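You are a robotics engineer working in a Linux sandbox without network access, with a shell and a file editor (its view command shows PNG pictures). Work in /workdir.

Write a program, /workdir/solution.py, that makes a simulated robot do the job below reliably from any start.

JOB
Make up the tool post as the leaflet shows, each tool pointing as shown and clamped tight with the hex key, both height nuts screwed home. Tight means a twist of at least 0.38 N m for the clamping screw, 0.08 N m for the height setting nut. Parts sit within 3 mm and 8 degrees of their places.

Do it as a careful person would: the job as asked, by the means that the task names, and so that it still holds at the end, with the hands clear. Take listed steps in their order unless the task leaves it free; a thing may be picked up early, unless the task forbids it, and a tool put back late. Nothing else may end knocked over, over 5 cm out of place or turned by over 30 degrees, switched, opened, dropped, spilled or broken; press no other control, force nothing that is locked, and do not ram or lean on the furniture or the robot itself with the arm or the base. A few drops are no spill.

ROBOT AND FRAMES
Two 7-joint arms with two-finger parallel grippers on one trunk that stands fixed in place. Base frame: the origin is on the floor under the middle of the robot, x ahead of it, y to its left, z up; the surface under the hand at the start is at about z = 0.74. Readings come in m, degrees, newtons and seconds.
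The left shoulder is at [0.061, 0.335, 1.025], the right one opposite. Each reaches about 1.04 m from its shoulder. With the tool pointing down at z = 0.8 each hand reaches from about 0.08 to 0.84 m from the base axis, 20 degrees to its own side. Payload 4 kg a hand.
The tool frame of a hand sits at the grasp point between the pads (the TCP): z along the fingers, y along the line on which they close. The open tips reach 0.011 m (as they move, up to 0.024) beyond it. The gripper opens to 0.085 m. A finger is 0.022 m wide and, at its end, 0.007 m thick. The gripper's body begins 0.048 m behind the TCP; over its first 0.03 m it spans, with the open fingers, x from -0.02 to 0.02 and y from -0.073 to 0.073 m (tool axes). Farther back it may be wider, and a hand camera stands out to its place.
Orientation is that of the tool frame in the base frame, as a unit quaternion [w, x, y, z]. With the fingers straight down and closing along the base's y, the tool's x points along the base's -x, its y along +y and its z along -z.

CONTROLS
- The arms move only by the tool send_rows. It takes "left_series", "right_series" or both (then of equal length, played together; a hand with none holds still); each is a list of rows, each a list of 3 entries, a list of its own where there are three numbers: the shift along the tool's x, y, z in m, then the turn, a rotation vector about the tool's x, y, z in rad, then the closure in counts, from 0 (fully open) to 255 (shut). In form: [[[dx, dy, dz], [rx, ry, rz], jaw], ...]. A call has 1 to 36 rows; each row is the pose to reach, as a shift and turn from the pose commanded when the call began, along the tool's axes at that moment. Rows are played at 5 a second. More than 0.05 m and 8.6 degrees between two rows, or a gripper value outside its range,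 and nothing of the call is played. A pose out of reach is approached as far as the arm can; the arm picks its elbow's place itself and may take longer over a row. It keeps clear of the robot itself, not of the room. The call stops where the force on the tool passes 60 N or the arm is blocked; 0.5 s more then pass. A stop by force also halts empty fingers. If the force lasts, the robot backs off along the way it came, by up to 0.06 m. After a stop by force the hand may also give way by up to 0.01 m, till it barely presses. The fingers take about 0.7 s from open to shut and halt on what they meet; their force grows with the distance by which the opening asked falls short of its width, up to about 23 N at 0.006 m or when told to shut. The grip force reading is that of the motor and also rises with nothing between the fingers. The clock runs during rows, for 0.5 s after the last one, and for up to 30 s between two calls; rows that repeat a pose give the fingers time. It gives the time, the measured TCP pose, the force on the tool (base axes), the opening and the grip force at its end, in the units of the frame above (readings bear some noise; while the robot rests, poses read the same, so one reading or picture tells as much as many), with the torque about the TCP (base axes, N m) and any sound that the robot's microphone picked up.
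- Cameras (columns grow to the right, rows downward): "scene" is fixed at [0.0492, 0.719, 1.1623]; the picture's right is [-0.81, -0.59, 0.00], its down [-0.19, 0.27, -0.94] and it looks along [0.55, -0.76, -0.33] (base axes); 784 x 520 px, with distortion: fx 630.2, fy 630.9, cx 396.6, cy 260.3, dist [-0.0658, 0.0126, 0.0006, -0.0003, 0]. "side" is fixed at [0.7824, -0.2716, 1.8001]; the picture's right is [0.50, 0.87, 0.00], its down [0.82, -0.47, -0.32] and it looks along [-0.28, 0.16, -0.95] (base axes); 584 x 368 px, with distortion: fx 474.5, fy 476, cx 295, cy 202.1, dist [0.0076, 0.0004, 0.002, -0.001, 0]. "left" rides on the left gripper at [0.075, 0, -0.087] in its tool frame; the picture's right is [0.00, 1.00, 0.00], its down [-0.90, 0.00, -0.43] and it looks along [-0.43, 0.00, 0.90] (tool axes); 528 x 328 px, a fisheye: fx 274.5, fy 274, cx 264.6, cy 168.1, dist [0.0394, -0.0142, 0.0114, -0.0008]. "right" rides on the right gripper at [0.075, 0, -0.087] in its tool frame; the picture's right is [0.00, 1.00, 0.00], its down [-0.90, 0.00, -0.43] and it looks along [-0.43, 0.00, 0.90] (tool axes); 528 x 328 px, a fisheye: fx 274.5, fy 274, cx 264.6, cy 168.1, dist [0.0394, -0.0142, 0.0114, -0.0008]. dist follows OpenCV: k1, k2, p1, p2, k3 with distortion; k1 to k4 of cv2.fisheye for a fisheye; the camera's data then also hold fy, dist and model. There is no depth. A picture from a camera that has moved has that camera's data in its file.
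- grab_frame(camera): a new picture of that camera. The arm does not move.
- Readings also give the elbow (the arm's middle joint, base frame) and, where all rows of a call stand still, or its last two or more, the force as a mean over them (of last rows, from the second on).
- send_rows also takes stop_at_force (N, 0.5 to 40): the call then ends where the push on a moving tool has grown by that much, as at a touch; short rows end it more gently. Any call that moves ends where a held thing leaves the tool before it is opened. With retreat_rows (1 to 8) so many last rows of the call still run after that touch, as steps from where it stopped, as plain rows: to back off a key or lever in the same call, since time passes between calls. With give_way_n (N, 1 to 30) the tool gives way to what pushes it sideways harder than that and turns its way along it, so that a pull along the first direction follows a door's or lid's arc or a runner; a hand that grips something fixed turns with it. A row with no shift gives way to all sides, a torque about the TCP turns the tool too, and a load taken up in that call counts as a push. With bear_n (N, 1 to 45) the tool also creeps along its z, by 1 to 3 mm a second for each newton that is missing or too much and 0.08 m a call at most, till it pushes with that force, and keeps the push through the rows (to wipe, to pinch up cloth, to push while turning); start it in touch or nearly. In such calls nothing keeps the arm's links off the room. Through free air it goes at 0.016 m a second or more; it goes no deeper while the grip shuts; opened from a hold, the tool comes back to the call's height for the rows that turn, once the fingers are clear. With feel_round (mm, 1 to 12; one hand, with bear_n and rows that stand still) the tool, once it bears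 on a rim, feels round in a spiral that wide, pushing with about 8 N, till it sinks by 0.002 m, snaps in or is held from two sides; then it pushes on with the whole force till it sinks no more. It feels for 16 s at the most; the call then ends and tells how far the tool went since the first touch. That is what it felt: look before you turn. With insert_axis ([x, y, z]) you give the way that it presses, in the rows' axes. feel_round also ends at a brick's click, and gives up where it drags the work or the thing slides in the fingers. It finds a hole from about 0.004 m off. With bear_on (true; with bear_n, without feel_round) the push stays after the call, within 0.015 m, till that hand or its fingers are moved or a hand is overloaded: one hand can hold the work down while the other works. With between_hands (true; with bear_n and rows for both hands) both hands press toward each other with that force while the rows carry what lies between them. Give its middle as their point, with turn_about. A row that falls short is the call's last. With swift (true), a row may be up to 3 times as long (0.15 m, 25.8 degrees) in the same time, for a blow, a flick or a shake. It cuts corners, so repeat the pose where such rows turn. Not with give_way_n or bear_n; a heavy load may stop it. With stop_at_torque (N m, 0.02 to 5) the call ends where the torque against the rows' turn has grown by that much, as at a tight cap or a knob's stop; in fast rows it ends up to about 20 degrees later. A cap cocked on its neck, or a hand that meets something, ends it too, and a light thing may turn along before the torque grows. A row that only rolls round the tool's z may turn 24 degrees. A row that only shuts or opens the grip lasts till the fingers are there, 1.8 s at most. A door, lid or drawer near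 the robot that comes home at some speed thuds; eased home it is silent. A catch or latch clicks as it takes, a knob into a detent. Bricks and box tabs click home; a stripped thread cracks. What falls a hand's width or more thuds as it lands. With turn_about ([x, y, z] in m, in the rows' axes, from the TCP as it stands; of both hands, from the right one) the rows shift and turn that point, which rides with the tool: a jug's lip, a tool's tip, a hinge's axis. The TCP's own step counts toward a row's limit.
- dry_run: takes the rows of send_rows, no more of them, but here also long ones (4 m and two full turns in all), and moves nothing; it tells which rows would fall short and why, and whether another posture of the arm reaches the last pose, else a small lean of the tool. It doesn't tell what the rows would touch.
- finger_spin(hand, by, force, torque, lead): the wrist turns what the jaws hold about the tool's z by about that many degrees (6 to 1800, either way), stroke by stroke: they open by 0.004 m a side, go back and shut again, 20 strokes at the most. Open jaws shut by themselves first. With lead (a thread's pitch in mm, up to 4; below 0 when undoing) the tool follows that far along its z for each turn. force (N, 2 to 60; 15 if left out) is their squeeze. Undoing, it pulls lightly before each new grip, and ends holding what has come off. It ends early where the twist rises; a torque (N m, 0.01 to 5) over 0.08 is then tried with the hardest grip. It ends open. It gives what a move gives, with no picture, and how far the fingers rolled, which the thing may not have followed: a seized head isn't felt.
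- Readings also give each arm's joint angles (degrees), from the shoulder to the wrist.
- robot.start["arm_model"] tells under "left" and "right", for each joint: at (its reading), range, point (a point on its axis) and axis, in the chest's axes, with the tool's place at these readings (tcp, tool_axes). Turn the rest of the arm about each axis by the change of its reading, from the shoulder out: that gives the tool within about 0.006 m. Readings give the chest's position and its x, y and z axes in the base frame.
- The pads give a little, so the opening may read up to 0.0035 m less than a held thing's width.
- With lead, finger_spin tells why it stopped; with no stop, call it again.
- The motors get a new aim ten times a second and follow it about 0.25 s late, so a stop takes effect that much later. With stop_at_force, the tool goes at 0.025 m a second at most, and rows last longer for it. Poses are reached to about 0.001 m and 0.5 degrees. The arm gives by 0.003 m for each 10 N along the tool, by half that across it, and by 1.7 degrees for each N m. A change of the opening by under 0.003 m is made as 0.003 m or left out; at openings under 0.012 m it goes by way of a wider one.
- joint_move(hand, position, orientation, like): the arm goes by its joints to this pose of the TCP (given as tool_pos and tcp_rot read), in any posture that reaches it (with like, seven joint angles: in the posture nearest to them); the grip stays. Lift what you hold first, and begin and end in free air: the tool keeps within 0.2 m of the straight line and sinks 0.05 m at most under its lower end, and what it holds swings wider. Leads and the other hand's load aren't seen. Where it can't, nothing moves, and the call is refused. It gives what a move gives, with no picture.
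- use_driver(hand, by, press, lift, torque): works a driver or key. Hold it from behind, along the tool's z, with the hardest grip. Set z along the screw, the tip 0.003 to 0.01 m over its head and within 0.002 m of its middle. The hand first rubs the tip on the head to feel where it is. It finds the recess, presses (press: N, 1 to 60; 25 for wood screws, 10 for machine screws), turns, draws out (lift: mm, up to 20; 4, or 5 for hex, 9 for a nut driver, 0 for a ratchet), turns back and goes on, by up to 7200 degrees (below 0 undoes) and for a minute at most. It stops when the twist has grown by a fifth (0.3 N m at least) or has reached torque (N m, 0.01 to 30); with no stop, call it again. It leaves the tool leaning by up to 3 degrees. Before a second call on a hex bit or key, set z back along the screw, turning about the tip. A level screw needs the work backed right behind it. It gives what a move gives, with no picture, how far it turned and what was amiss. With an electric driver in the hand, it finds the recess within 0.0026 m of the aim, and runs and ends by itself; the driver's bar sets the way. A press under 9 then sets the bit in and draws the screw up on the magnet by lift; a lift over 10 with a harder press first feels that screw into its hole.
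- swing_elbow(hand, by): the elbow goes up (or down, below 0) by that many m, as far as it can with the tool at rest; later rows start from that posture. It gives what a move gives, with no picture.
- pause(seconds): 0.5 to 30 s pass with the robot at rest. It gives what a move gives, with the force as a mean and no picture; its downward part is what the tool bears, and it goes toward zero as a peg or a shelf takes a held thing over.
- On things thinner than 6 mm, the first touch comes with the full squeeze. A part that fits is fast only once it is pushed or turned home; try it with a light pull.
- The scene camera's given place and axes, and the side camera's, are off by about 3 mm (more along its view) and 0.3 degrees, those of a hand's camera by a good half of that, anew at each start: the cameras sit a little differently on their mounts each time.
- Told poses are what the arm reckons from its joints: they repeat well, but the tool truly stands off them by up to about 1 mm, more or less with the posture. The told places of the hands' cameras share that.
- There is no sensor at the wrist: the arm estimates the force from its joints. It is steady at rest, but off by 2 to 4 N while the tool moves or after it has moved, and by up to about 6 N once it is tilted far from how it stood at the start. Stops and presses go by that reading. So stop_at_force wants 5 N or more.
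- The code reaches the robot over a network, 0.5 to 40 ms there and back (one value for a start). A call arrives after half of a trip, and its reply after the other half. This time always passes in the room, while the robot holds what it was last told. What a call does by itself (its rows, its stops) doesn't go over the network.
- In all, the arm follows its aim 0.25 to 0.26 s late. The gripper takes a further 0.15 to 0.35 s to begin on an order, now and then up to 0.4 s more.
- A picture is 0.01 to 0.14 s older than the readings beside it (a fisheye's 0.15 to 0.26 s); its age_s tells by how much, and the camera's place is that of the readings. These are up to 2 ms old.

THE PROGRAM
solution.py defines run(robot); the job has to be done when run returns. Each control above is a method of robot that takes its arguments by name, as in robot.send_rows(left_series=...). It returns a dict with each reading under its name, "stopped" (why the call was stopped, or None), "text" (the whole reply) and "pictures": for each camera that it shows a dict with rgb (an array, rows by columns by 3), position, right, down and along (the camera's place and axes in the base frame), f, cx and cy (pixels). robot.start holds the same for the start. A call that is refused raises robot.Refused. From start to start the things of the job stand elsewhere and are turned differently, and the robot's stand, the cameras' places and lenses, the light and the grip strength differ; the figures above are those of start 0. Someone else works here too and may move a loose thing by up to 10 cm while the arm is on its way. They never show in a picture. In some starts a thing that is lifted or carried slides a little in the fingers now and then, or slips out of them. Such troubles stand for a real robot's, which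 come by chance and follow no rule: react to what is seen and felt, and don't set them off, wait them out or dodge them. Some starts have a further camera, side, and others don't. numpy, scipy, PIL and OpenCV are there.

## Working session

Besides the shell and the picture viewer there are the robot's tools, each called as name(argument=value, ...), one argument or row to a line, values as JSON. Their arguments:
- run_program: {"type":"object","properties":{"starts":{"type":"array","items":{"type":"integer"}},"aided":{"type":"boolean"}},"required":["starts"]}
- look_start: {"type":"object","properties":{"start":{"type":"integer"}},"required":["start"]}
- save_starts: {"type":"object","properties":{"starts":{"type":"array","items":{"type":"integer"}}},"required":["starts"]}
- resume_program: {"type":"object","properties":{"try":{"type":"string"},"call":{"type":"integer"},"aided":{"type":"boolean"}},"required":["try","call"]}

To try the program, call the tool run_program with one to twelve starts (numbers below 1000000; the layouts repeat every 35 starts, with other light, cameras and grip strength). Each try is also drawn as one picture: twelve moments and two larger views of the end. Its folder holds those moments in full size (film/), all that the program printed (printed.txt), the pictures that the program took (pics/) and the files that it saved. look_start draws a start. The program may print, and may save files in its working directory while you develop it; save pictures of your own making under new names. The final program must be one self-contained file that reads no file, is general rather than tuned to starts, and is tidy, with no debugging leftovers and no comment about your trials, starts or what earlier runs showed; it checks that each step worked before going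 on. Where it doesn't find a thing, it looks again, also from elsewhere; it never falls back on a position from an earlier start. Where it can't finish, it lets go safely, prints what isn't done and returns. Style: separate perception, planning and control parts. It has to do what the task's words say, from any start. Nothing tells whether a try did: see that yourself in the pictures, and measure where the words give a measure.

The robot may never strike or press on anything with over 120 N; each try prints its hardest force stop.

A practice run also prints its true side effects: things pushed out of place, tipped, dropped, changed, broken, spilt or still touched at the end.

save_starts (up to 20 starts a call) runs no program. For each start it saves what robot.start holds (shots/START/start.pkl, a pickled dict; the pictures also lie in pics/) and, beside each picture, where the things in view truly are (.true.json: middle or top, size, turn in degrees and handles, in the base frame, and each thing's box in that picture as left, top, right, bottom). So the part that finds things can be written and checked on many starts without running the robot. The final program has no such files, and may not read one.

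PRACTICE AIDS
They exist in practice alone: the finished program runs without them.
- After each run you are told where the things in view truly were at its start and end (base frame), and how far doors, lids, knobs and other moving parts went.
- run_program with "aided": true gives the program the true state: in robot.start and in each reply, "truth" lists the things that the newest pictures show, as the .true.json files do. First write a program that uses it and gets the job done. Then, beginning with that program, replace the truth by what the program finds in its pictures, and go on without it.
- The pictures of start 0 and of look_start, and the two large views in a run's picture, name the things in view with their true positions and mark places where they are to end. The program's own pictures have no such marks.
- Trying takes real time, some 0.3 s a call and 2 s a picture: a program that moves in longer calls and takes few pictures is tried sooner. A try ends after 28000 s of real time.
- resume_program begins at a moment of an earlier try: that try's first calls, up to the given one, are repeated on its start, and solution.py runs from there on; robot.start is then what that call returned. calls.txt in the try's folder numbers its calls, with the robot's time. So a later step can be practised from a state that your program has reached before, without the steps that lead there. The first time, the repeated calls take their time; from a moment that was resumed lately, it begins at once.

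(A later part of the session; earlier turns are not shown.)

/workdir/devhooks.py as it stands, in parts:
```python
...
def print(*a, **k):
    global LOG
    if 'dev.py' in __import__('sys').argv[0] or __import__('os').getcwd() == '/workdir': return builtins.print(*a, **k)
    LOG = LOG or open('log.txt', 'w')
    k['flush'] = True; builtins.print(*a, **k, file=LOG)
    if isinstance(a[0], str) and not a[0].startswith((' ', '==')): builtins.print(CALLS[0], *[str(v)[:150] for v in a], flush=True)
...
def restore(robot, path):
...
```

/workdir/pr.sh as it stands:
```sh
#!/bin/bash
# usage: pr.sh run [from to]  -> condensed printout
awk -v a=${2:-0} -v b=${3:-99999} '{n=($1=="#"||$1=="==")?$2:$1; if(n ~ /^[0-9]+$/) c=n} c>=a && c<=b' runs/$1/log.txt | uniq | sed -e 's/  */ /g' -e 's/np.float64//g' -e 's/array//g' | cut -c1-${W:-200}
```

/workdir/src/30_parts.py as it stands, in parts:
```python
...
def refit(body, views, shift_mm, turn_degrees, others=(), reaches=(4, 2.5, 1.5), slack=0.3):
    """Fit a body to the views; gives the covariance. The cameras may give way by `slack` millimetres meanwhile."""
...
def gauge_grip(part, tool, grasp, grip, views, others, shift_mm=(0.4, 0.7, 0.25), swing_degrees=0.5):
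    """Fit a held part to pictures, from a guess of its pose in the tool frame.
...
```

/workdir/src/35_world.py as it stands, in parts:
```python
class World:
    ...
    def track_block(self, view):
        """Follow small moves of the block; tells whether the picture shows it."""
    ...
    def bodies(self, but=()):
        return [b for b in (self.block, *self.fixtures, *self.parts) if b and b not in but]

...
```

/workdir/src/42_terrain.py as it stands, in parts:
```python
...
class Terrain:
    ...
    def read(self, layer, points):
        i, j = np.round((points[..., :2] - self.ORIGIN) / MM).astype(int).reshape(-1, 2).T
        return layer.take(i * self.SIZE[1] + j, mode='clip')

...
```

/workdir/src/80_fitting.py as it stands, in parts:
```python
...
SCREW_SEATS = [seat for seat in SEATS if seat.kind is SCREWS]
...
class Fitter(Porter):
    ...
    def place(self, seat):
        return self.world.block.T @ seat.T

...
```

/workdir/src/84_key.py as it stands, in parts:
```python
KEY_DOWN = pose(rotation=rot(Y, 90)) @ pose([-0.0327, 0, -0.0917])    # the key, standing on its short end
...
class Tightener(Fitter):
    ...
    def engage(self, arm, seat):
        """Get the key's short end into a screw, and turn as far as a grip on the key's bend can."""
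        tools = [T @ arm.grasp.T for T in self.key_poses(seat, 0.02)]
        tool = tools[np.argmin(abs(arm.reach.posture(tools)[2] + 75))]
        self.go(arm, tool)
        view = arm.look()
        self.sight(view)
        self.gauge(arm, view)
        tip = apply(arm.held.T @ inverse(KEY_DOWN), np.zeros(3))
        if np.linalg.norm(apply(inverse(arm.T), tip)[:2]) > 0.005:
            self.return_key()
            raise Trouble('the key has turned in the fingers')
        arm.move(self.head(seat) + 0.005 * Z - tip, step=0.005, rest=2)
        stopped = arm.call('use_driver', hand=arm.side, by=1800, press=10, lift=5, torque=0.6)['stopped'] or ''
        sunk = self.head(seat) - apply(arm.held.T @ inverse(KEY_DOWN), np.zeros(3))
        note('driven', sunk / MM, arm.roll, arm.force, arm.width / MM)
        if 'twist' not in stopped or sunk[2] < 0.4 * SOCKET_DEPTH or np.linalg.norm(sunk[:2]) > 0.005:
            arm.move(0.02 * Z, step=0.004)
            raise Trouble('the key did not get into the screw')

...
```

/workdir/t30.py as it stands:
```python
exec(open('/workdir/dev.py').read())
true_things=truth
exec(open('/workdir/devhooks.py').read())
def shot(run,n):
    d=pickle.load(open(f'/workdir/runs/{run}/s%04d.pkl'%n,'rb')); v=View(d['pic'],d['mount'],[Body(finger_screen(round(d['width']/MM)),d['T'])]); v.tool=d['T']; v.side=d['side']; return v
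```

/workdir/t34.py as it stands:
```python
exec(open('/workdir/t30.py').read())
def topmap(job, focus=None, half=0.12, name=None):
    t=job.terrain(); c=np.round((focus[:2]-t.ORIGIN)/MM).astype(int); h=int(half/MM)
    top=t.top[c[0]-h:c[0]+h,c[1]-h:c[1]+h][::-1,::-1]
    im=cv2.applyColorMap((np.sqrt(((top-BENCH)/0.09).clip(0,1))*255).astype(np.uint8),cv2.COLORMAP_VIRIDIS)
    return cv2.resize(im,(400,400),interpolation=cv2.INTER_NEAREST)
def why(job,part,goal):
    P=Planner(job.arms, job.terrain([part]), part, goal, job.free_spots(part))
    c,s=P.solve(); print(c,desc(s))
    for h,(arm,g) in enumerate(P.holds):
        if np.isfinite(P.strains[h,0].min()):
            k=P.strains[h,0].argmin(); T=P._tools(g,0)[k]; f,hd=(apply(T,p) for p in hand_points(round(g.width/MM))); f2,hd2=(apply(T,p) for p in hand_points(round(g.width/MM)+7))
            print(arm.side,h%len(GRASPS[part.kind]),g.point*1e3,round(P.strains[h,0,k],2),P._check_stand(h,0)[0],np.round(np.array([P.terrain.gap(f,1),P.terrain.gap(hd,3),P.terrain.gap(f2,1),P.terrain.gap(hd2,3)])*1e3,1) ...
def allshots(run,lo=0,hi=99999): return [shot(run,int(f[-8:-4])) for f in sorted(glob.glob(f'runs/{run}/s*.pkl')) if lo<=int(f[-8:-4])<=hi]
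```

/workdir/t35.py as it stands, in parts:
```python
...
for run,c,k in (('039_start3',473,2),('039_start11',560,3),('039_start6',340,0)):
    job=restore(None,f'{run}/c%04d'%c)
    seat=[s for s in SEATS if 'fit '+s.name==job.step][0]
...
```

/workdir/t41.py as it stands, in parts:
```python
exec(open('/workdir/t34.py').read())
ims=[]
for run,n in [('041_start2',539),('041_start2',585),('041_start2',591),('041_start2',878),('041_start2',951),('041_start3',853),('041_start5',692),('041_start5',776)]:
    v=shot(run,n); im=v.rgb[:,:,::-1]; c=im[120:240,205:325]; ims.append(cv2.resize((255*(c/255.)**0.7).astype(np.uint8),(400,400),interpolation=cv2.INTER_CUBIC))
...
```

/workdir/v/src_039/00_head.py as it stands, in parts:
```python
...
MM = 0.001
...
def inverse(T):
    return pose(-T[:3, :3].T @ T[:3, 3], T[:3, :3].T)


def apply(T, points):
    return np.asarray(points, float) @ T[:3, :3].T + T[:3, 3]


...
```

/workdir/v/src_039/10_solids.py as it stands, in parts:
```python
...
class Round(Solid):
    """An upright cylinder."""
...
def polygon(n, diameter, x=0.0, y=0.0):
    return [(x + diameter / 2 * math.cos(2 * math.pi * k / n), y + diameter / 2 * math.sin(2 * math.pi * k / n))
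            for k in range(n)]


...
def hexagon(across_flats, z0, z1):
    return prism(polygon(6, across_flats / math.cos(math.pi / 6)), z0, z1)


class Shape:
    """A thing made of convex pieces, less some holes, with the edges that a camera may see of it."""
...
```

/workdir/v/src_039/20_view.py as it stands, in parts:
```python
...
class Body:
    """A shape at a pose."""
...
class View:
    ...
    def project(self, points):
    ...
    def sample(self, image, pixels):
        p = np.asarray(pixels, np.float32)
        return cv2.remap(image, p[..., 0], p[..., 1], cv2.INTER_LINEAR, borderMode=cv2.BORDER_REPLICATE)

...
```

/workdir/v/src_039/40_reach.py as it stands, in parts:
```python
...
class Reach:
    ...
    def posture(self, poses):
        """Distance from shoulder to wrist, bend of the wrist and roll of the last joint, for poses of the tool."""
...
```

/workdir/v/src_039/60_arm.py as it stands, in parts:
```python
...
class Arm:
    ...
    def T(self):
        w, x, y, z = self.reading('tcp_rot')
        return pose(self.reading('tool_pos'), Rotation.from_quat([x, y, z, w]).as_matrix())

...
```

```bash
cd /workdir && cat > t42.py <<'E'
exec(open('/workdir/t34.py').read())
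ims=[]
note=lambda *a,**k:None
TOP=Shape('top',[Round(12.7,27.5,28)],[hexagon(6.3,24,28)],step=0.8)
RING=Shape('top',[Round(12.9,27.9,28)],step=0.8)
for run in ['041_start2','041_start3','041_start5','041_start6','041_start7']:
    L=open(f'runs/{run}/log.txt').read().split('\n')
    states=sorted(int(f[-10:-6]) for f in glob.glob(f'runs/{run}/c*.state'))
    for l in L:
        if 'use_driver' in l:
            n=int(l.split()[1]); c=max(s for s in states if s<n)
            job=restore(None,f'{run}/c%04d'%c); v=shot(run,n-2); arm=job.arms[v.side=='right']
            seat=next(s for s in SCREW_SEATS if s.name in job.step)
            job.world.track_block(v)
            head=Body(RING,job.place(seat)); refit(head,[v],(1.5,1.5,0.01),0.01,(),(5,3,2,1.5),slack=0.01)
            d=(head.T-job.place(seat))[:3,3]
            ok='OK  ' if 'no more twist' in l else 'FAIL'
            im=v.rgb[:,:,::-1]; s=8; p0=np.array([240,155]); 
            im=cv2.resize((255*(im[155:210,240:290]/255.)**0.7).astype(np.uint8),None,fx=s,fy=s,interpolation=cv2.INTER_CUBIC)
            def dot(P,col):
                for p in np.atleast_2d(v.project(P)): cv2.circle(im,tuple(np.round((p-p0+0.5)*s-0.5).astype(int).tolist()),2,col,-1)
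            dot(apply(head.T,RING.edge_points[::3]),(0,255,0))
            tipinfo=''
            if arm.held and n-c<8:
                g=gauge_grip(arm.held,v.tool,arm.grasp,arm.first_grip,[v],job.world.bodies([arm.held]))
                dot(apply(g.T,[(32.7*MM,y*MM,(91.7+z)*MM) for z,y in polygon(6,6.9)]),(0,0,255))
                tipinfo=np.round(apply(inverse(v.tool)@g.T@inverse(KEY_DOWN),np.zeros(3))/MM,2)
            print(run[4:],n,ok,seat.name[4:14],'head-assumed block',np.round(d@job.world.block.T[:3,:3]/MM,2)[:2],'tool',np.round(d@v.tool[:3,:3]/MM,2)[:2],round(head.match,2),tipinfo)
            cv2.putText(im,f'{run[-1]} {n} {ok}',(3,14),0,0.5,(0,255,255),1); ims.append(cv2.resize(im,(250,275)))
while len(ims)%8: ims.append(ims[0]*0)
cv2.imwrite('v/a.png',np.vstack([np.hstack(ims[i:i+8]) for i in range(0,len(ims),8)]))
E
python3 t42.py
```

```text
start2 541 FAIL far left s head-assumed block [-0.25  0.64] tool [ 0.43 -0.53] 0.93 
start2 547 OK   far left s head-assumed block [-0.22  0.53] tool [ 0.35 -0.45] 0.93 [ 0.67  0.19 42.56]
start2 587 FAIL near left  head-assumed block [-0.3  -0.03] tool [-0.17 -0.25] 0.93 [ 0.28  0.07 42.21]
start2 593 FAIL near left  head-assumed block [0.13 0.88] tool [ 0.72 -0.53] 0.96 [ 0.16 -0.05 42.22]
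start2 661 FAIL near left  head-assumed block [0.07 0.86] tool [ 0.66 -0.55] 0.93 
start2 667 FAIL near left  head-assumed block [0.17 0.84] tool [ 0.72 -0.47] 0.95 [ 1.06 -0.3  41.7 ]
start2 783 OK   near left  head-assumed block [0.15 0.84] tool [ 0.7  -0.48] 0.94 
start2 880 FAIL far right  head-assumed block [-0.55  0.07] tool [ 0.21 -0.51] 0.86 
start2 886 FAIL far right  head-assumed block [-0.59 -0.14] tool [ 0.01 -0.6 ] 0.84 [-0.54 -1.75 42.23]
start2 947 FAIL far right  head-assumed block [-0.39  0.04] tool [ 0.14 -0.36] 0.83 
start2 953 FAIL far right  head-assumed block [-0.33 -0.03] tool [ 0.05 -0.32] 0.82 [ 0.15 -1.71 42.05]
start2 1067 FAIL far right  head-assumed block [-0.32  0.02] tool [ 0.1  -0.31] 0.84 
start3 855 OK   far left s head-assumed block [-0.29  0.48] tool [ 0.27 -0.49] 0.94 
start3 896 OK   near left  head-assumed block [-0.63 -0.65] tool [-0.88 -0.22] 0.97 [ 0.23  0.78 42.21]
start3 936 OK   far right  head-assumed block [-0.07 -0.23] tool [-0.21  0.11] 0.95 [ 0.26  0.65 42.23]
start3 976 OK   near right head-assumed block [-0.57  0.01] tool [-0.39 -0.41] 0.95 [-0.16  0.98 42.14]
start5 694 FAIL far left s head-assumed block [-0.22  0.47] tool [ 0.3  -0.42] 0.93 
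start5 700 OK   far left s head-assumed block [-0.16  0.34] tool [ 0.22 -0.31] 0.92 [-0.01 -0.28 42.38]
start5 738 FAIL near left  head-assumed block [0.17 0.69] tool [ 0.61 -0.37] 0.94 [ 0.11 -0.02 42.19]
start5 744 OK   near left  head-assumed block [0.13 0.65] tool [ 0.55 -0.37] 0.93 [ 0.22  0.19 42.21]
start5 778 FAIL far right  head-assumed block [ 0.16 -0.26] tool [-0.07  0.29] 0.94 [-0.15 -0.2  42.11]
start5 784 FAIL far right  head-assumed block [ 0.24 -0.25] tool [-0.01  0.35] 0.93 [ 0.1  -0.06 42.2 ]
start5 804 FAIL far right  head-assumed block [-0.14 -1.03] tool [-0.83  0.62] 0.93 [-0.19 -0.69 42.05]
start6 700 FAIL far left s head-assumed block [-0.44  0.92] tool [ 0.36 -0.95] 0.95 
start6 706 OK   far left s head-assumed block [-0.03 -0.14] tool [-0.12  0.08] 0.95 [-0.21 -0.77 42.03]
start6 742 OK   near left  head-assumed block [-0.21  0.49] tool [ 0.2  -0.49] 0.95 [ 0.13 -1.   42.19]
start6 839 FAIL far right  head-assumed block [-0.1  -0.37] tool [-0.37 -0.1 ] 0.8 
start6 845 OK   far right  head-assumed block [-0.03 -0.03] tool [-0.03 -0.03] 0.83 [ 0.52  0.15 42.37]
start6 885 OK   near right head-assumed block [-0.04 -0.08] tool [-0.07 -0.06] 0.85 [ 0.11  0.46 42.18]
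start7 547 OK   far left s head-assumed block [0.36 0.16] tool [0.06 0.39] 0.96 
start7 585 OK   near left  head-assumed block [0.48 0.14] tool [0.01 0.51] 0.95 [ 0.17  0.76 42.17]
start7 632 OK   far right  head-assumed block [-0.12 -0.36] tool [-0.36 -0.12] 0.78 [ 0.53  0.47 42.23]
start7 672 OK   near right head-assumed block [ 0.12 -0.35] tool [-0.35  0.12] 0.9 [ 0.24  0.05 42.23]
```

View /workdir/v/a.png

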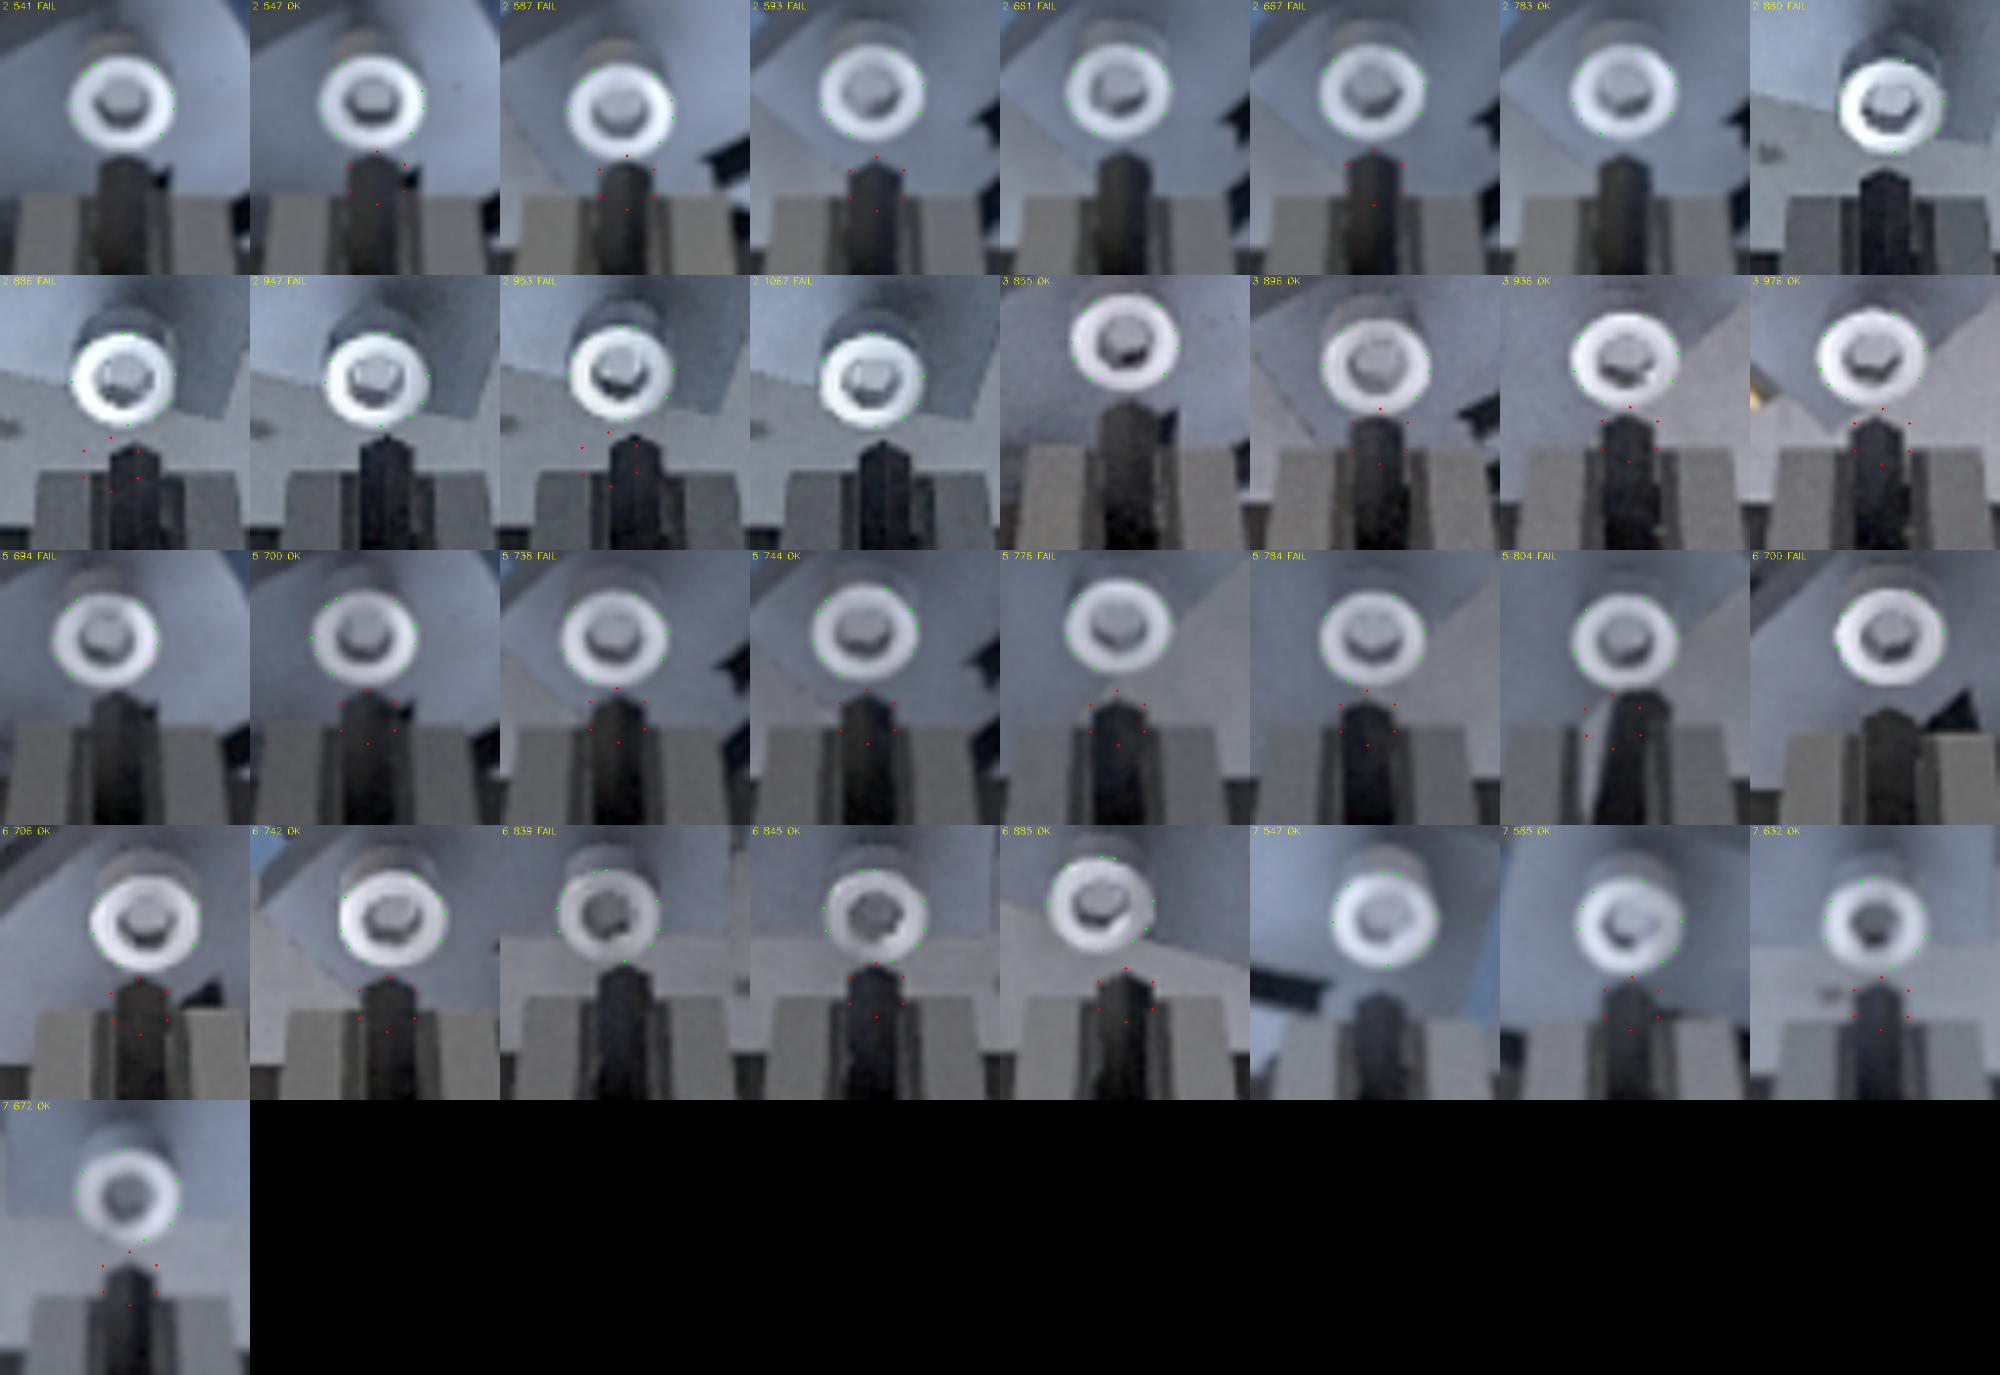

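```bash
cd /workdir && cat > t43.py <<'E'
exec(open('/workdir/t34.py').read())
ims=[]
note=lambda *a,**k:None
RING=Shape('top',[Round(12.9,27.9,28)],step=0.8)
for run in ['041_start2','041_start3','041_start5','041_start6','041_start7']:
    L=open(f'runs/{run}/log.txt').read().split('\n')
    states=sorted(int(f[-10:-6]) for f in glob.glob(f'runs/{run}/c*.state'))
    for i,l in enumerate(L):
        if 'use_driver' in l:
            n=int(l.split()[1]); c=max(s for s in states if s<n)
            job=restore(None,f'{run}/c%04d'%c); v=shot(run,n-2); arm=job.arms[v.side=='right']
            seat=next(s for s in SCREW_SEATS if s.name in job.step)
            job.world.track_block(v)
            head=Body(RING,job.place(seat)); refit(head,[v],(1.5,1.5,0.01),0.01,(),(5,3,2,1.5),slack=0.01)
            top=apply(head.T,0.028*Z); ok='OK  ' if 'no more twist' in l else 'FAIL'
            a=np.radians(np.arange(0,360,3)); ex,ey=v.tool[:3,0],v.tool[:3,1]
            r=np.arange(2.6,4.6,0.1)*MM
            P=top+r[:,None,None]*(np.cos(a)[:,None]*ex+np.sin(a)[:,None]*ey)
            g=v.sample(v.rgb.astype(np.float32).mean(2),v.project(P))
            # radius of steepest brightening
            d=np.diff(g,axis=0).clip(0)**2; rad=(d*((r[1:]+r[:-1])/2)[:,None]).sum(0)/(d.sum(0)+1e-6)/MM; w=np.sqrt(d.sum(0))
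            A=np.c_[np.ones_like(a),np.cos(a),np.sin(a),np.cos(2*a),np.sin(2*a),np.cos(6*a),np.sin(6*a)]
            co=np.linalg.lstsq(A*w[:,None],rad*w,rcond=None)[0]
            phi=math.degrees(math.atan2(co[6],co[5]))/6%60
            roll0=arm.reach.posture([v.tool])[2][0]
            roll=float(L[i+1].split(']')[1].split()[0])
            print(run[4:],n,ok,seat.name[4:14],'r %.2f amp %.2f phi %.0f'%(co[0],math.hypot(*co[5:]),phi),'roll %.0f +%.0f'%(roll0,roll-roll0),L[i+1].split(']')[0].split('[')[1])
            G=np.arange(-7,7,0.07)*MM; im=v.sample(v.rgb[:,:,::-1].copy(),v.project(top+G[None,:,None]*ey-G[:,None,None]*ex))
            for k in range(6): t=math.radians(phi+60*k); cv2.circle(im,(int(100+4.5/0.07*math.sin(t)),int(100-4.5/0.07*math.cos(t))),2,(0,0,255),-1)
            cv2.putText(im,f'{run[-1]} {n} {ok}',(3,14),0,0.5,(0,255,255),1); ims.append(im)
while len(ims)%9: ims.append(ims[0]*0)
cv2.imwrite('v/a.png',np.vstack([np.hstack(ims[i:i+9]) for i in range(0,len(ims),9)]))
E
python3 t43.py
```

```text
start2 541 FAIL far left s r 3.67 amp 0.02 phi 33 roll -81 +87 -2.28  2.84 -2.2 
start2 547 OK   far left s r 3.64 amp 0.04 phi 26 roll -81 +48 -1.35  0.19  3.02
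start2 587 FAIL near left  r 3.71 amp 0.02 phi 36 roll -83 +99 -1.47  0.3   3.67
start2 593 FAIL near left  r 3.78 amp 0.05 phi 24 roll -67 +-60  2.8  -2.11 -1.33
start2 661 FAIL near left  r 3.75 amp 0.04 phi 0 roll -68 +-63  5.22  2.61 -1.67
start2 667 FAIL near left  r 3.73 amp 0.04 phi 29 roll -68 +-57  3.55 -0.9  -1.47
start2 783 OK   near left  r 3.77 amp 0.02 phi 7 roll -68 +39 -1.08 -1.51  3.19
start2 880 FAIL far right  r 3.70 amp 0.04 phi 39 roll -80 +94  0.93 -4.3  -2.53
start2 886 FAIL far right  r 3.79 amp 0.07 phi 59 roll -80 +91 -1.06 -6.38 -1.86
start2 947 FAIL far right  r 3.76 amp 0.09 phi 1 roll -80 +96 -0.42 -2.74 -0.97
start2 953 FAIL far right  r 3.69 amp 0.04 phi 9 roll -80 +98 -0.55 -3.14 -1.08
start2 1067 FAIL far right  r 3.71 amp 0.07 phi 19 roll -80 +96 -1.62 -2.37 -0.31
start3 855 OK   far left s r 3.70 amp 0.05 phi 19 roll -77 +22 0.84 0.75 4.56
start3 896 OK   near left  r 3.81 amp 0.03 phi 35 roll -78 +45 0.21 0.38 3.71
start3 936 OK   far right  r 3.65 amp 0.03 phi 3 roll -72 +55 -0.12  1.24  4.42
start3 976 OK   near right r 3.65 amp 0.08 phi 31 roll -75 +44 -0.29 -0.53  4.27
start5 694 FAIL far left s r 3.74 amp 0.01 phi 1 roll -82 +77 -0.36 -0.18 -1.88
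start5 700 OK   far left s r 3.73 amp 0.02 phi 31 roll -82 +68 -0.6  -0.64  3.11
start5 738 FAIL near left  r 3.73 amp 0.02 phi 44 roll -69 +-72  0.79  4.4  -0.82
start5 744 OK   near left  r 3.71 amp 0.02 phi 18 roll -70 +78 -0.56 -1.4   4.21
start5 778 FAIL far right  r 3.68 amp 0.03 phi 5 roll -78 +88 -4.47  8.38 -1.32
start5 784 FAIL far right  r 3.80 amp 0.02 phi 35 roll -78 +146 -3.51 -0.78  3.28
start5 804 FAIL far right  r 3.75 amp 0.00 phi 14 roll -78 +64 -6.86  8.38  3.73
start6 700 FAIL far left s r 3.66 amp 0.03 phi 26 roll -69 +82 -1.45  0.23  3.68
start6 706 OK   far left s r 3.69 amp 0.04 phi 33 roll -69 +36 -0.64 -0.2   3.9 
start6 742 OK   near left  r 3.60 amp 0.04 phi 44 roll -71 +56  0.09 -0.77  4.75
start6 839 FAIL far right  r 3.44 amp 0.03 phi 21 roll -69 +73  2.69 -0.19 -1.84
start6 845 OK   far right  r 3.48 amp 0.06 phi 10 roll -68 +30 -0.04  1.1   4.16
start6 885 OK   near right r 3.48 amp 0.05 phi 55 roll -82 +58 -0.92  0.44  4.54
start7 547 OK   far left s r 3.62 amp 0.03 phi 46 roll -79 +123 -1.42  0.87  5.45
start7 585 OK   near left  r 3.58 amp 0.02 phi 21 roll -76 +68 -1.24  0.08  2.62
start7 632 OK   far right  r 3.37 amp 0.01 phi 10 roll -76 +52 0.   0.79 3.84
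start7 672 OK   near right r 3.45 amp 0.03 phi 24 roll -74 +49  0.53 -0.22  4.46
```

View /workdir/v/a.png

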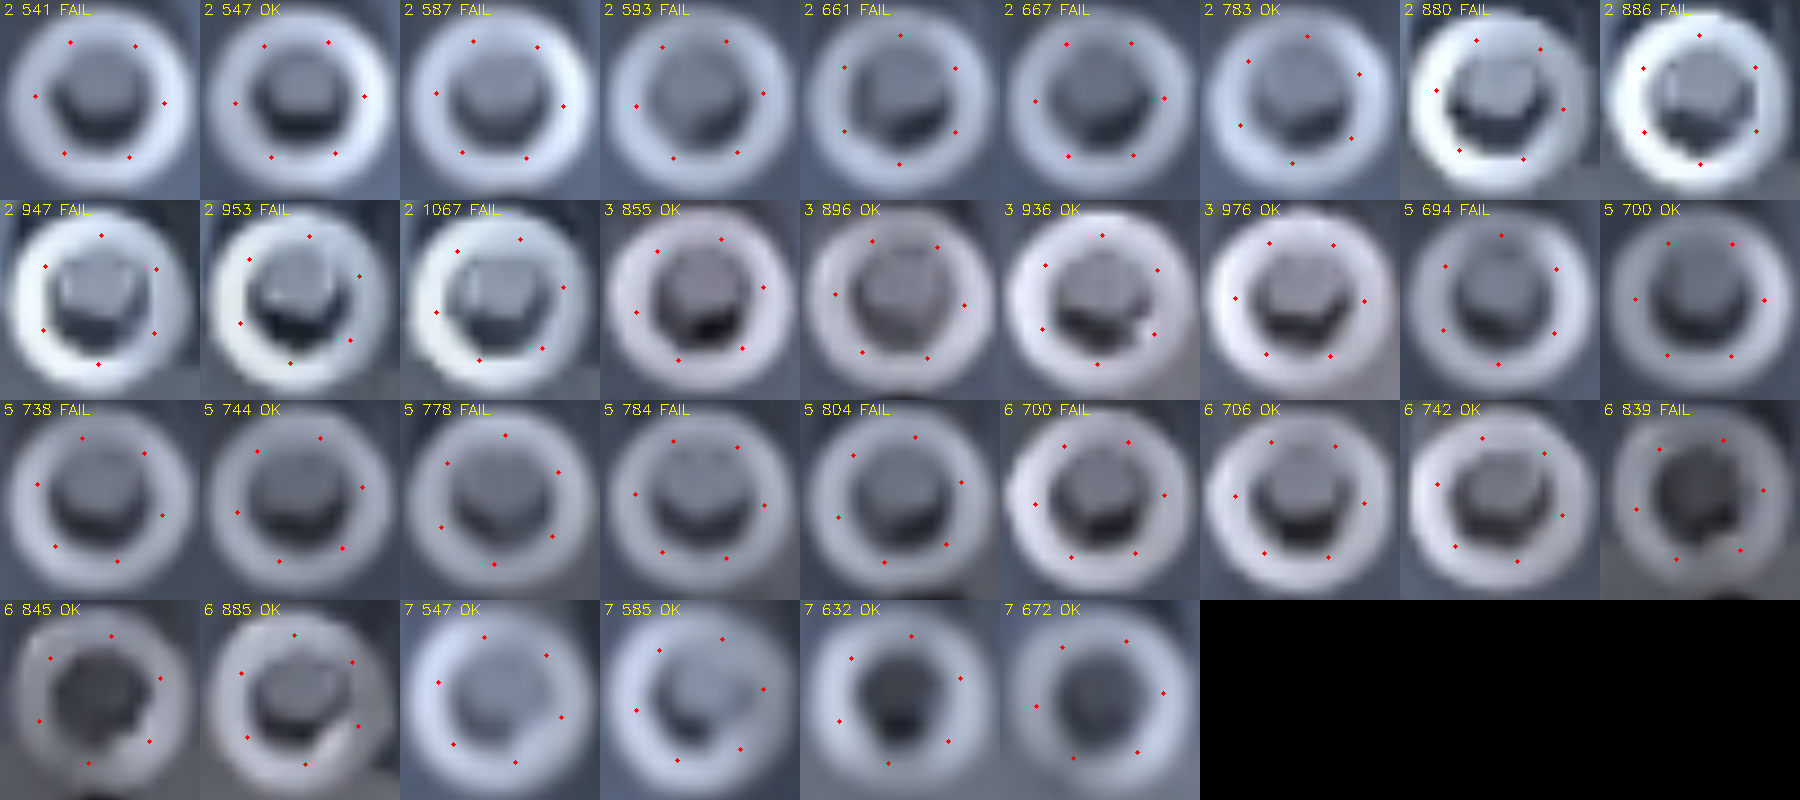

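```bash
cd /workdir && ./pr.sh 041_start3 853 935 | grep -E 'wrench|ease|driven|key grip|standing' | cut -c1-110; ./pr.sh 041_start7 545 600 | grep -E 'wrench|ease|driven|key grip|standing' | cut -c1-110
```

```text
 855 driven [0.84 0.75 4.56] -54.9 [-2. 2.2 1.8] 6.1 
 859 key grip 6.1 [-2.1 2.1 1. ] 
 860 wrench 2 0.15 [ 2.5 -1.7 3. ] 6.1 0.5 
 861 wrench 4 0.27 [ 5.7 -2.3 1.6] 6.1 0.39 
 862 wrench 6 0.26 [ 5.1 -2.5 3.3] 6.1 0.63 
 863 wrench 8 0.37 [ 6.4 -4.4 2.3] 6.1 0.46 
 864 wrench 10 0.28 [ 6.7 -2.5 4.4] 6.1 0.32 
 865 wrench 12 0.39 [ 9. -3.7 5.1] 6.1 0.39 
 866 wrench 14 0.41 [ 8.2 -4.8 5.8] 6.1 0.31 
 867 wrench 16 0.66 [10.9 -5.1 4.5] 6.5 0.52 
 868 wrench 18 0.9 [12.4 -7. 6. ] 6.8 0.76 
 869 ease 0.33 [ 8.6 -3.1 6.9] 6.1 
 870 ease 0.21 [ 5.7 -1.8 7.4] 6.1 
 871 ease 0.16 [ 4. -1.3 6.4] 6.1 
 872 ease 0.17 [ 4. -1.3 4.8] 6.1 
 873 ease 0.13 [ 3.4 -0.7 7.4] 6.5 
 874 ease 0.06 [2.4 0.3 6.1] 6.5 
 883 standing [-0.07 0.49 0.98] [ 3.93 -4.62 -0.48] 0.75 TRUE [ 0.34 0.24 -3.4 ] yaw 33.0 29 tilt 90 85.4 
 887 key grip 6.1 [-2.9 2.1 2.3] 
 896 driven [0.21 0.38 3.71] -32.1 [-1.8 -1. 2.7] 6.5 
 900 key grip 6.1 [-0.6 2. 3.3] 
 901 wrench 2 0.07 [-0.2 -1.4 1.2] 6.1 0.34 
 902 wrench 4 0.38 [ 2.9 -3.5 1.2] 6.5 0.43 
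 903 wrench 6 0.37 [ 0.3 -3.7 2.6] 6.5 0.27 
 904 wrench 8 0.35 [ 2.6 -3.2 3.5] 6.5 0.48 
 905 wrench 10 0.36 [ 2.7 -3.5 2.8] 6.5 0.59 
 906 wrench 12 0.36 [ 1.4 -3.5 4.9] 6.5 0.42 
 907 wrench 14 0.44 [ 2.5 -5.2 5.7] 6.5 0.64 
 908 wrench 16 0.51 [ 0.3 -6.4 7.1] 6.5 0.33 
 909 wrench 18 0.55 [-1. -7. 8.5] 6.5 0.75 
 910 wrench 20 1.02 [-0.6 -9.6 8.8] 7.2 0.65 
 911 ease 0.37 [-0.5 -7. 10.6] 6.5 
 912 ease 0.16 [-1.3 -3. 9.6] 6.1 
 913 ease 0.01 [-0.4 -0.1 7.3] 6.1 
 922 standing [0.28 1.44 1.18] [-1.15 -4.57 0.15] 0.69 TRUE [-0.87 -0.43 -3.49] yaw -1.0 0 tilt 91 85.4 
 926 key grip 6.1 [-1.4 3.6 3.5] 
 547 driven [-1.42 0.87 5.45] 44.4 [-1.3 0.7 2.7] 6.4 
 551 key grip 6.0 [-0.5 -3.1 4. ] 
 552 wrench 2 -0.04 [0. 0.7 0. ] 6.0 0.03 
 553 wrench 4 -0.08 [0.3 1.5 0.2] 6.0 0.11 
 554 wrench 6 0.05 [-1.1 -0.7 1.2] 6.0 0.2 
 555 wrench 8 0.1 [ 0.1 -2. 2.2] 6.0 0.12 
 556 wrench 10 0.13 [-1. -2.3 2.6] 6.0 0.1 
 557 wrench 12 0.12 [ 0.3 -2.4 3.7] 6.0 0.16 
 558 wrench 14 0.12 [ 0.7 -2.6 3.5] 6.0 0.1 
 559 wrench 16 0.17 [ 0.5 -3.7 4.2] 6.0 0.07 
 560 wrench 18 0.4 [-0.1 -4.6 6.5] 6.4 0.2 
 561 wrench 20 0.75 [-0.4 -8. 7.6] 6.8 0.49 
 562 ease 0.17 [ 0.1 -3.6 6.7] 6.0 
 563 ease 0.1 [-0.8 -1.7 7.7] 6.0 
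 572 standing [0.95 0.12 0.75] [-4.57 -5.05 2.09] 0.59 TRUE [ 0.52 -1.85 -3.72] yaw -16.0 4 tilt 90 84.9 
 576 key grip 6.0 [ 0.4 -0.8 1.6] 
 585 driven [-1.24 0.08 2.62] -8.6 [0.1 0. 3.5] 6.0 
 589 key grip 6.0 [-1.6 1.4 2.1] 
 590 wrench 2 0.04 [ 0.4 -0.6 0. ] 6.0 0.04 
 591 wrench 4 0.01 [0.4 0.1 0.3] 6.0 0.12 
 592 wrench 6 0.12 [3. 0.2 1.1] 6.0 0.09 
 593 wrench 8 0.21 [5.7 0.5 1.1] 6.0 0.25 
 594 wrench 10 0.21 [5.7 0.2 1.7] 6.0 0.29 
 595 wrench 12 0.25 [7.1 0.4 3.7] 6.0 0.3 
 596 wrench 14 0.37 [7.1 1.6 4.1] 6.4 0.38 
 597 wrench 16 0.43 [9.6 2. 5.3] 6.4 0.4 
 598 wrench 18 0.42 [10.3 2.3 5.1] 6.4 0.42 
 599 wrench 20 0.51 [12. 1.3 6. ] 6.4 0.37 
 600 wrench 22 0.59 [14. 0.5 6.6] 6.4 0.61 
```

```bash
cd /workdir && ./pr.sh 041_start1 690 900 | cut -c1-190 | head -70; ./pr.sh 041_start1 100 215 | cut -c1-190
```

```text
 697 inspect screw [-0.07 -0.05 0.2 ] 0.58 TRUE [-1.47 -0.09 -1.83] yaw 159.0 -77 tilt 81 82.0 
 697 plan screw 1.38 pick r g7 tilt29 | place r g7 tilt51
 701 hover [ 0.34 0.67 -0.01] 0.64 TRUE [-1.42 -0.68 -1.82] yaw 159.0 101 tilt 81 82.0 
 703 took 13.0 13.0 43.8 
 705 gauge [-0.64 -0.23 -0.37] [-0.18 0. 0.26] 0.72 TRUE [-1.82 -0.56 -1.12] yaw 159.0 103 tilt 80 81.9 
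 705 plan screw 0.01 place r g7 tilt51
 709 block [ 0.59 -0.38 -0. ] 0.56 
 709 slid? 0.55 0.66 
 709 gauge [0.16 0.33 0.14] [ 0.06 0.07 -0.11] 0.55 TRUE [0.51 0.14 0.93] yaw -75.0 -90 tilt 2 0.3 
 711 insert [-26.37 -68.05 60.56] 2.06 
 716 block [-0.13 0.37 0. ] 0.73 
 # 718 1788.2 finger_spin ['fingers rolled: 860.0', 'strokes: 6'] [ 1.2 0.7 -0.7]
 # 719 1858.8 finger_spin ['fingers rolled: 900.0', 'strokes: 6'] [1.5 1.4 0.4]
 # 720 1925.8 finger_spin ['fingers rolled: 431.0', 'strokes: 7', 'stopped: it turns too hard, or the strokes slip, at about 0.41 N m'] [1.9 1. 0.6]
 # 725 1932.8 send_rows ['stopped in row 7 (right hand): force'] [2.2 0.4 1.6]
 726 height 0.31 [2. 0. 8.8] 
== 727 tighten the far left screw 0 t 1934.7 wall 1540 cpu 126
 735 inspect key [-1.24 1.46 -1.11] 0.34 TRUE [ 5.52 0.69 -13.98] yaw -129.0 142 tilt 94 90.0 
tighten the far left screw: a key is not where it should be
== 735 tighten the far left screw 1 t 1943.7 wall 1546 cpu 127
 753 found [('key', ([414.54, -59.11, 755.08]), (0.45))] {} 
 760 inspect key [-0.69 -0.65 -0.64] 0.31 TRUE [46.46 23.42 -3.58] yaw -111.0 -111 tilt 0 89.3 
tighten the far left screw: a key is not where it should be
== 760 tighten the far left screw 2 t 1974.9 wall 1575 cpu 135
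 779 found [('key', ([423.65, -63.95, 752.27]), (0.51))] {} 
 786 inspect key [ 0.56 -1.66 -2.19] 0.34 TRUE [28.95 15.01 -8.79] yaw -111.0 67 tilt 0 87.1 
tighten the far left screw: a key is not where it should be
== 786 tighten the far left screw 3 t 2003.0 wall 1597 cpu 140
 804 found [('key', ([424.74, -64.35, 751.12]), (0.43))] {} 
 811 inspect key [ 0.06 -1.11 0.84] 0.32 TRUE [28.29 13.49 -3.97] yaw -111.0 69 tilt 0 90.0 
tighten the far left screw: a key is not where it should be
== 811 tighten the far left screw 4 t 2033.6 wall 1623 cpu 148
 829 found [] {'key': 1} 
 881 found [('key', ([ 845.17, -197.3 , 742.57]), (0.64))] {} 
 887 inspect key [ 0.74 -0.43 0.39] 0.41 
tighten the far left screw: a key is not where it should be
== 887 take the left hand away 0 t 2123.5 wall 1688 cpu 165
== 887 take the right hand away 0 t 2123.5 wall 1688 cpu 165
Not done: tighten the far left screw, tighten the near left screw, tighten the far right screw, tighten the near right screw, put the key back, fit the left nut, fit the right nut, put the b
== 897 take the left hand away 0 t 2144.8 wall 1698 cpu 165
== 897 take the right hand away 0 t 2144.8 wall 1698 cpu 165
VERDICT ['left nut [ 37.9 307.9 -79.9] turn 0 tilt 98', 'right nut [-206.5 -162.5 -77.2] turn 0 tilt 0'] wall 1701
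 # 100 163.7 send_rows ['stopped in row 4 (left hand): force'] [-0.6 2.4 1.5]
 100 insert [ 0.37 61.05 45.9 ] 8.05 
 # 101 168.9 send_rows ['the left tool went since the first touch: [-0.0014, -0.011, 0.0004]', 'stopped in row 10 (left hand): it sank and bears again, or is held from two sides'] [-0.6 2. 0
 101 felt [-0.61 49.79 46.78] -3.21 
 # 102 170.4 send_rows ['stopped in row 3 (left hand): force'] [-0.6 1.7 0.4]
 # 103 171.8 send_rows ['stopped in row 3 (left hand): force'] [-1.2 2.2 0.4]
 103 deeper [-0.2 49.72 46.51] [-1.2 2.2 0.4] 
 107 flush -0.6 [0.1 4.2 1.1] 
 112 block [-0.41 0.16 0. ] 0.77 
 112 examine [-0.15 -0.28 0.16] 0.68 TRUE [ 0.82 -1.31 -0.2 ] yaw -90.0 -90 tilt 0 0.9 
 112 warmth 0.98 
== 112 fit the right plunger 0 t 186.8 wall 276 cpu 56
 112 plan plunger 3.05 pick r g1 tilt0 | place r g1 tilt0
 121 inspect plunger [ 1. -0.21 0.17] 0.69 TRUE [-0.15 -0.4 0.14] yaw -109.0 72 tilt 0 0.0 
 121 plan plunger 3.02 pick r g1 tilt0 | place r g1 tilt0
 124 hover [-0.68 0.36 0. ] 0.06 TRUE [86.65 14.2 0.13] yaw -106.0 72 tilt 0 0.0 
fit the right plunger: a plunger is not where it should be
== 124 fit the right plunger 1 t 207.3 wall 288 cpu 57
 145 found [('plunger', ([617.87, 114.54, 747.82]), (0.68))] {} 
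 145 plan plunger 3.73 pick r g1 tilt0 | place r g1 tilt0
 154 inspect plunger [ 0.09 -0.41 0.05] 0.68 TRUE [ 1.03 -1.13 0.14] yaw -106.0 75 tilt 0 0.0 
 154 plan plunger 3.57 pick r g1 tilt0 | place r g1 tilt0
 158 hover [ 1.22 -0.25 -0.1 ] 0.64 TRUE [-0.15 -0.93 0.22] yaw -106.0 75 tilt 0 0.1 
 160 took 15.8 15.8 43.4 
 162 gauge [-0.31 0.98 -0.17] [0.01 1.35 0.6 ] 0.74 TRUE [-0.61 -0.76 0.15] yaw -106.0 74 tilt 1 1.5 
 162 plan plunger 3.01 place r g1 tilt0
 # 164 269.2 send_rows ['heard: thud', 'stopped in row 1 (right hand): the held thing left the tool'] [ 2.9 0.9 -0.8]
fit the right plunger: a plunger is not where it should be
== 164 fit the right plunger 2 t 269.2 wall 325 cpu 62
 184 found [('plunger', ([535.34, 53.35, 747.45]), (0.73))] {} 
 184 plan plunger 3.05 pick r g0 tilt0 | place r g0 tilt0
 193 inspect plunger [ 1.24 -0.73 0.43] 0.71 TRUE [ 0.42 -0.62 0.13] yaw 87.0 87 tilt 180 0.0 
 193 plan plunger 3.02 pick r g0 tilt0 | place r g0 tilt0
 197 hover [ 0.27 0.07 -0.06] 0.63 TRUE [ 0.09 -0.71 0.2 ] yaw 87.0 -93 tilt 180 0.1 
 199 took 15.8 15.8 43.5 
 201 gauge [-0.41 0.28 -0.05] [0.05 0.52 0.16] 0.8 TRUE [ 0.33 -0.69 0.25] yaw 87.0 -93 tilt 180 0.6 
 201 plan plunger 3.01 place r g0 tilt0
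 # 203 326.1 send_rows ['stopped in row 18 (right hand): the held thing left the tool'] [1.8 0.8 0.3]
fit the right plunger: a plunger is not where it should be
== 203 fit the right plunger 3 t 326.1 wall 363 cpu 67
```

```bash
cd /workdir && cat > t44.py <<'E'
exec(open('/workdir/t34.py').read())
run=sys.argv[1]; ns=list(map(int,sys.argv[2:])); ims=[]
have=sorted(int(f[-8:-4]) for f in glob.glob(f'runs/{run}/s*.pkl'))
for n in ns:
    n=min(have,key=lambda h:abs(h-n)); im=shot(run,n).rgb[:,:,::-1].copy(); im=(255*(im/255.)**0.75).astype(np.uint8); cv2.putText(im,str(n),(3,14),0,0.5,(0,255,255),1); ims.append(im)
while len(ims)%3: ims.append(ims[0]*0)
cv2.imwrite('v/a.png',np.vstack([np.hstack(ims[i:i+3]) for i in range(0,len(ims),3)]))
E
./pr.sh 041_start1 0 100 | head -12; python3 t44.py 041_start1 14 44 121 193 731 735 740 757 786
```

```text
== 0 find the things 0 t 0.0 wall 0 cpu 1
 78 survey {} 3 [654.63 -19.49 739.1 ] 
== 78 draw the block within reach 0 t 101.6 wall 231 cpu 53
== 78 fit the left plunger 0 t 101.6 wall 231 cpu 53
 78 plan plunger 3.05 pick l g1 tilt0 | place l g1 tilt0
 87 inspect plunger [ 0.54 -0.04 0.08] 0.78 TRUE [ 0.56 -1.06 0.03] yaw -17.0 -17 tilt 0 0.1 
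 87 plan plunger 3.02 pick l g1 tilt0 | place l g1 tilt0
 90 hover [-0.27 -0.17 0.03] 0.76 TRUE [ 0.82 -0.89 -0.01] yaw -17.0 -17 tilt 0 0.1 
 92 took 15.8 15.8 43.8 
 94 gauge [-0.16 -0.26 0.06] [-0.06 -1.05 0.09] 0.73 TRUE [ 1.5 -0.89 0.06] yaw -17.0 -17 tilt 0 1.0 
 94 plan plunger 3.01 place l g1 tilt0
 98 block [0.13 0.79 0. ] 0.69 
```

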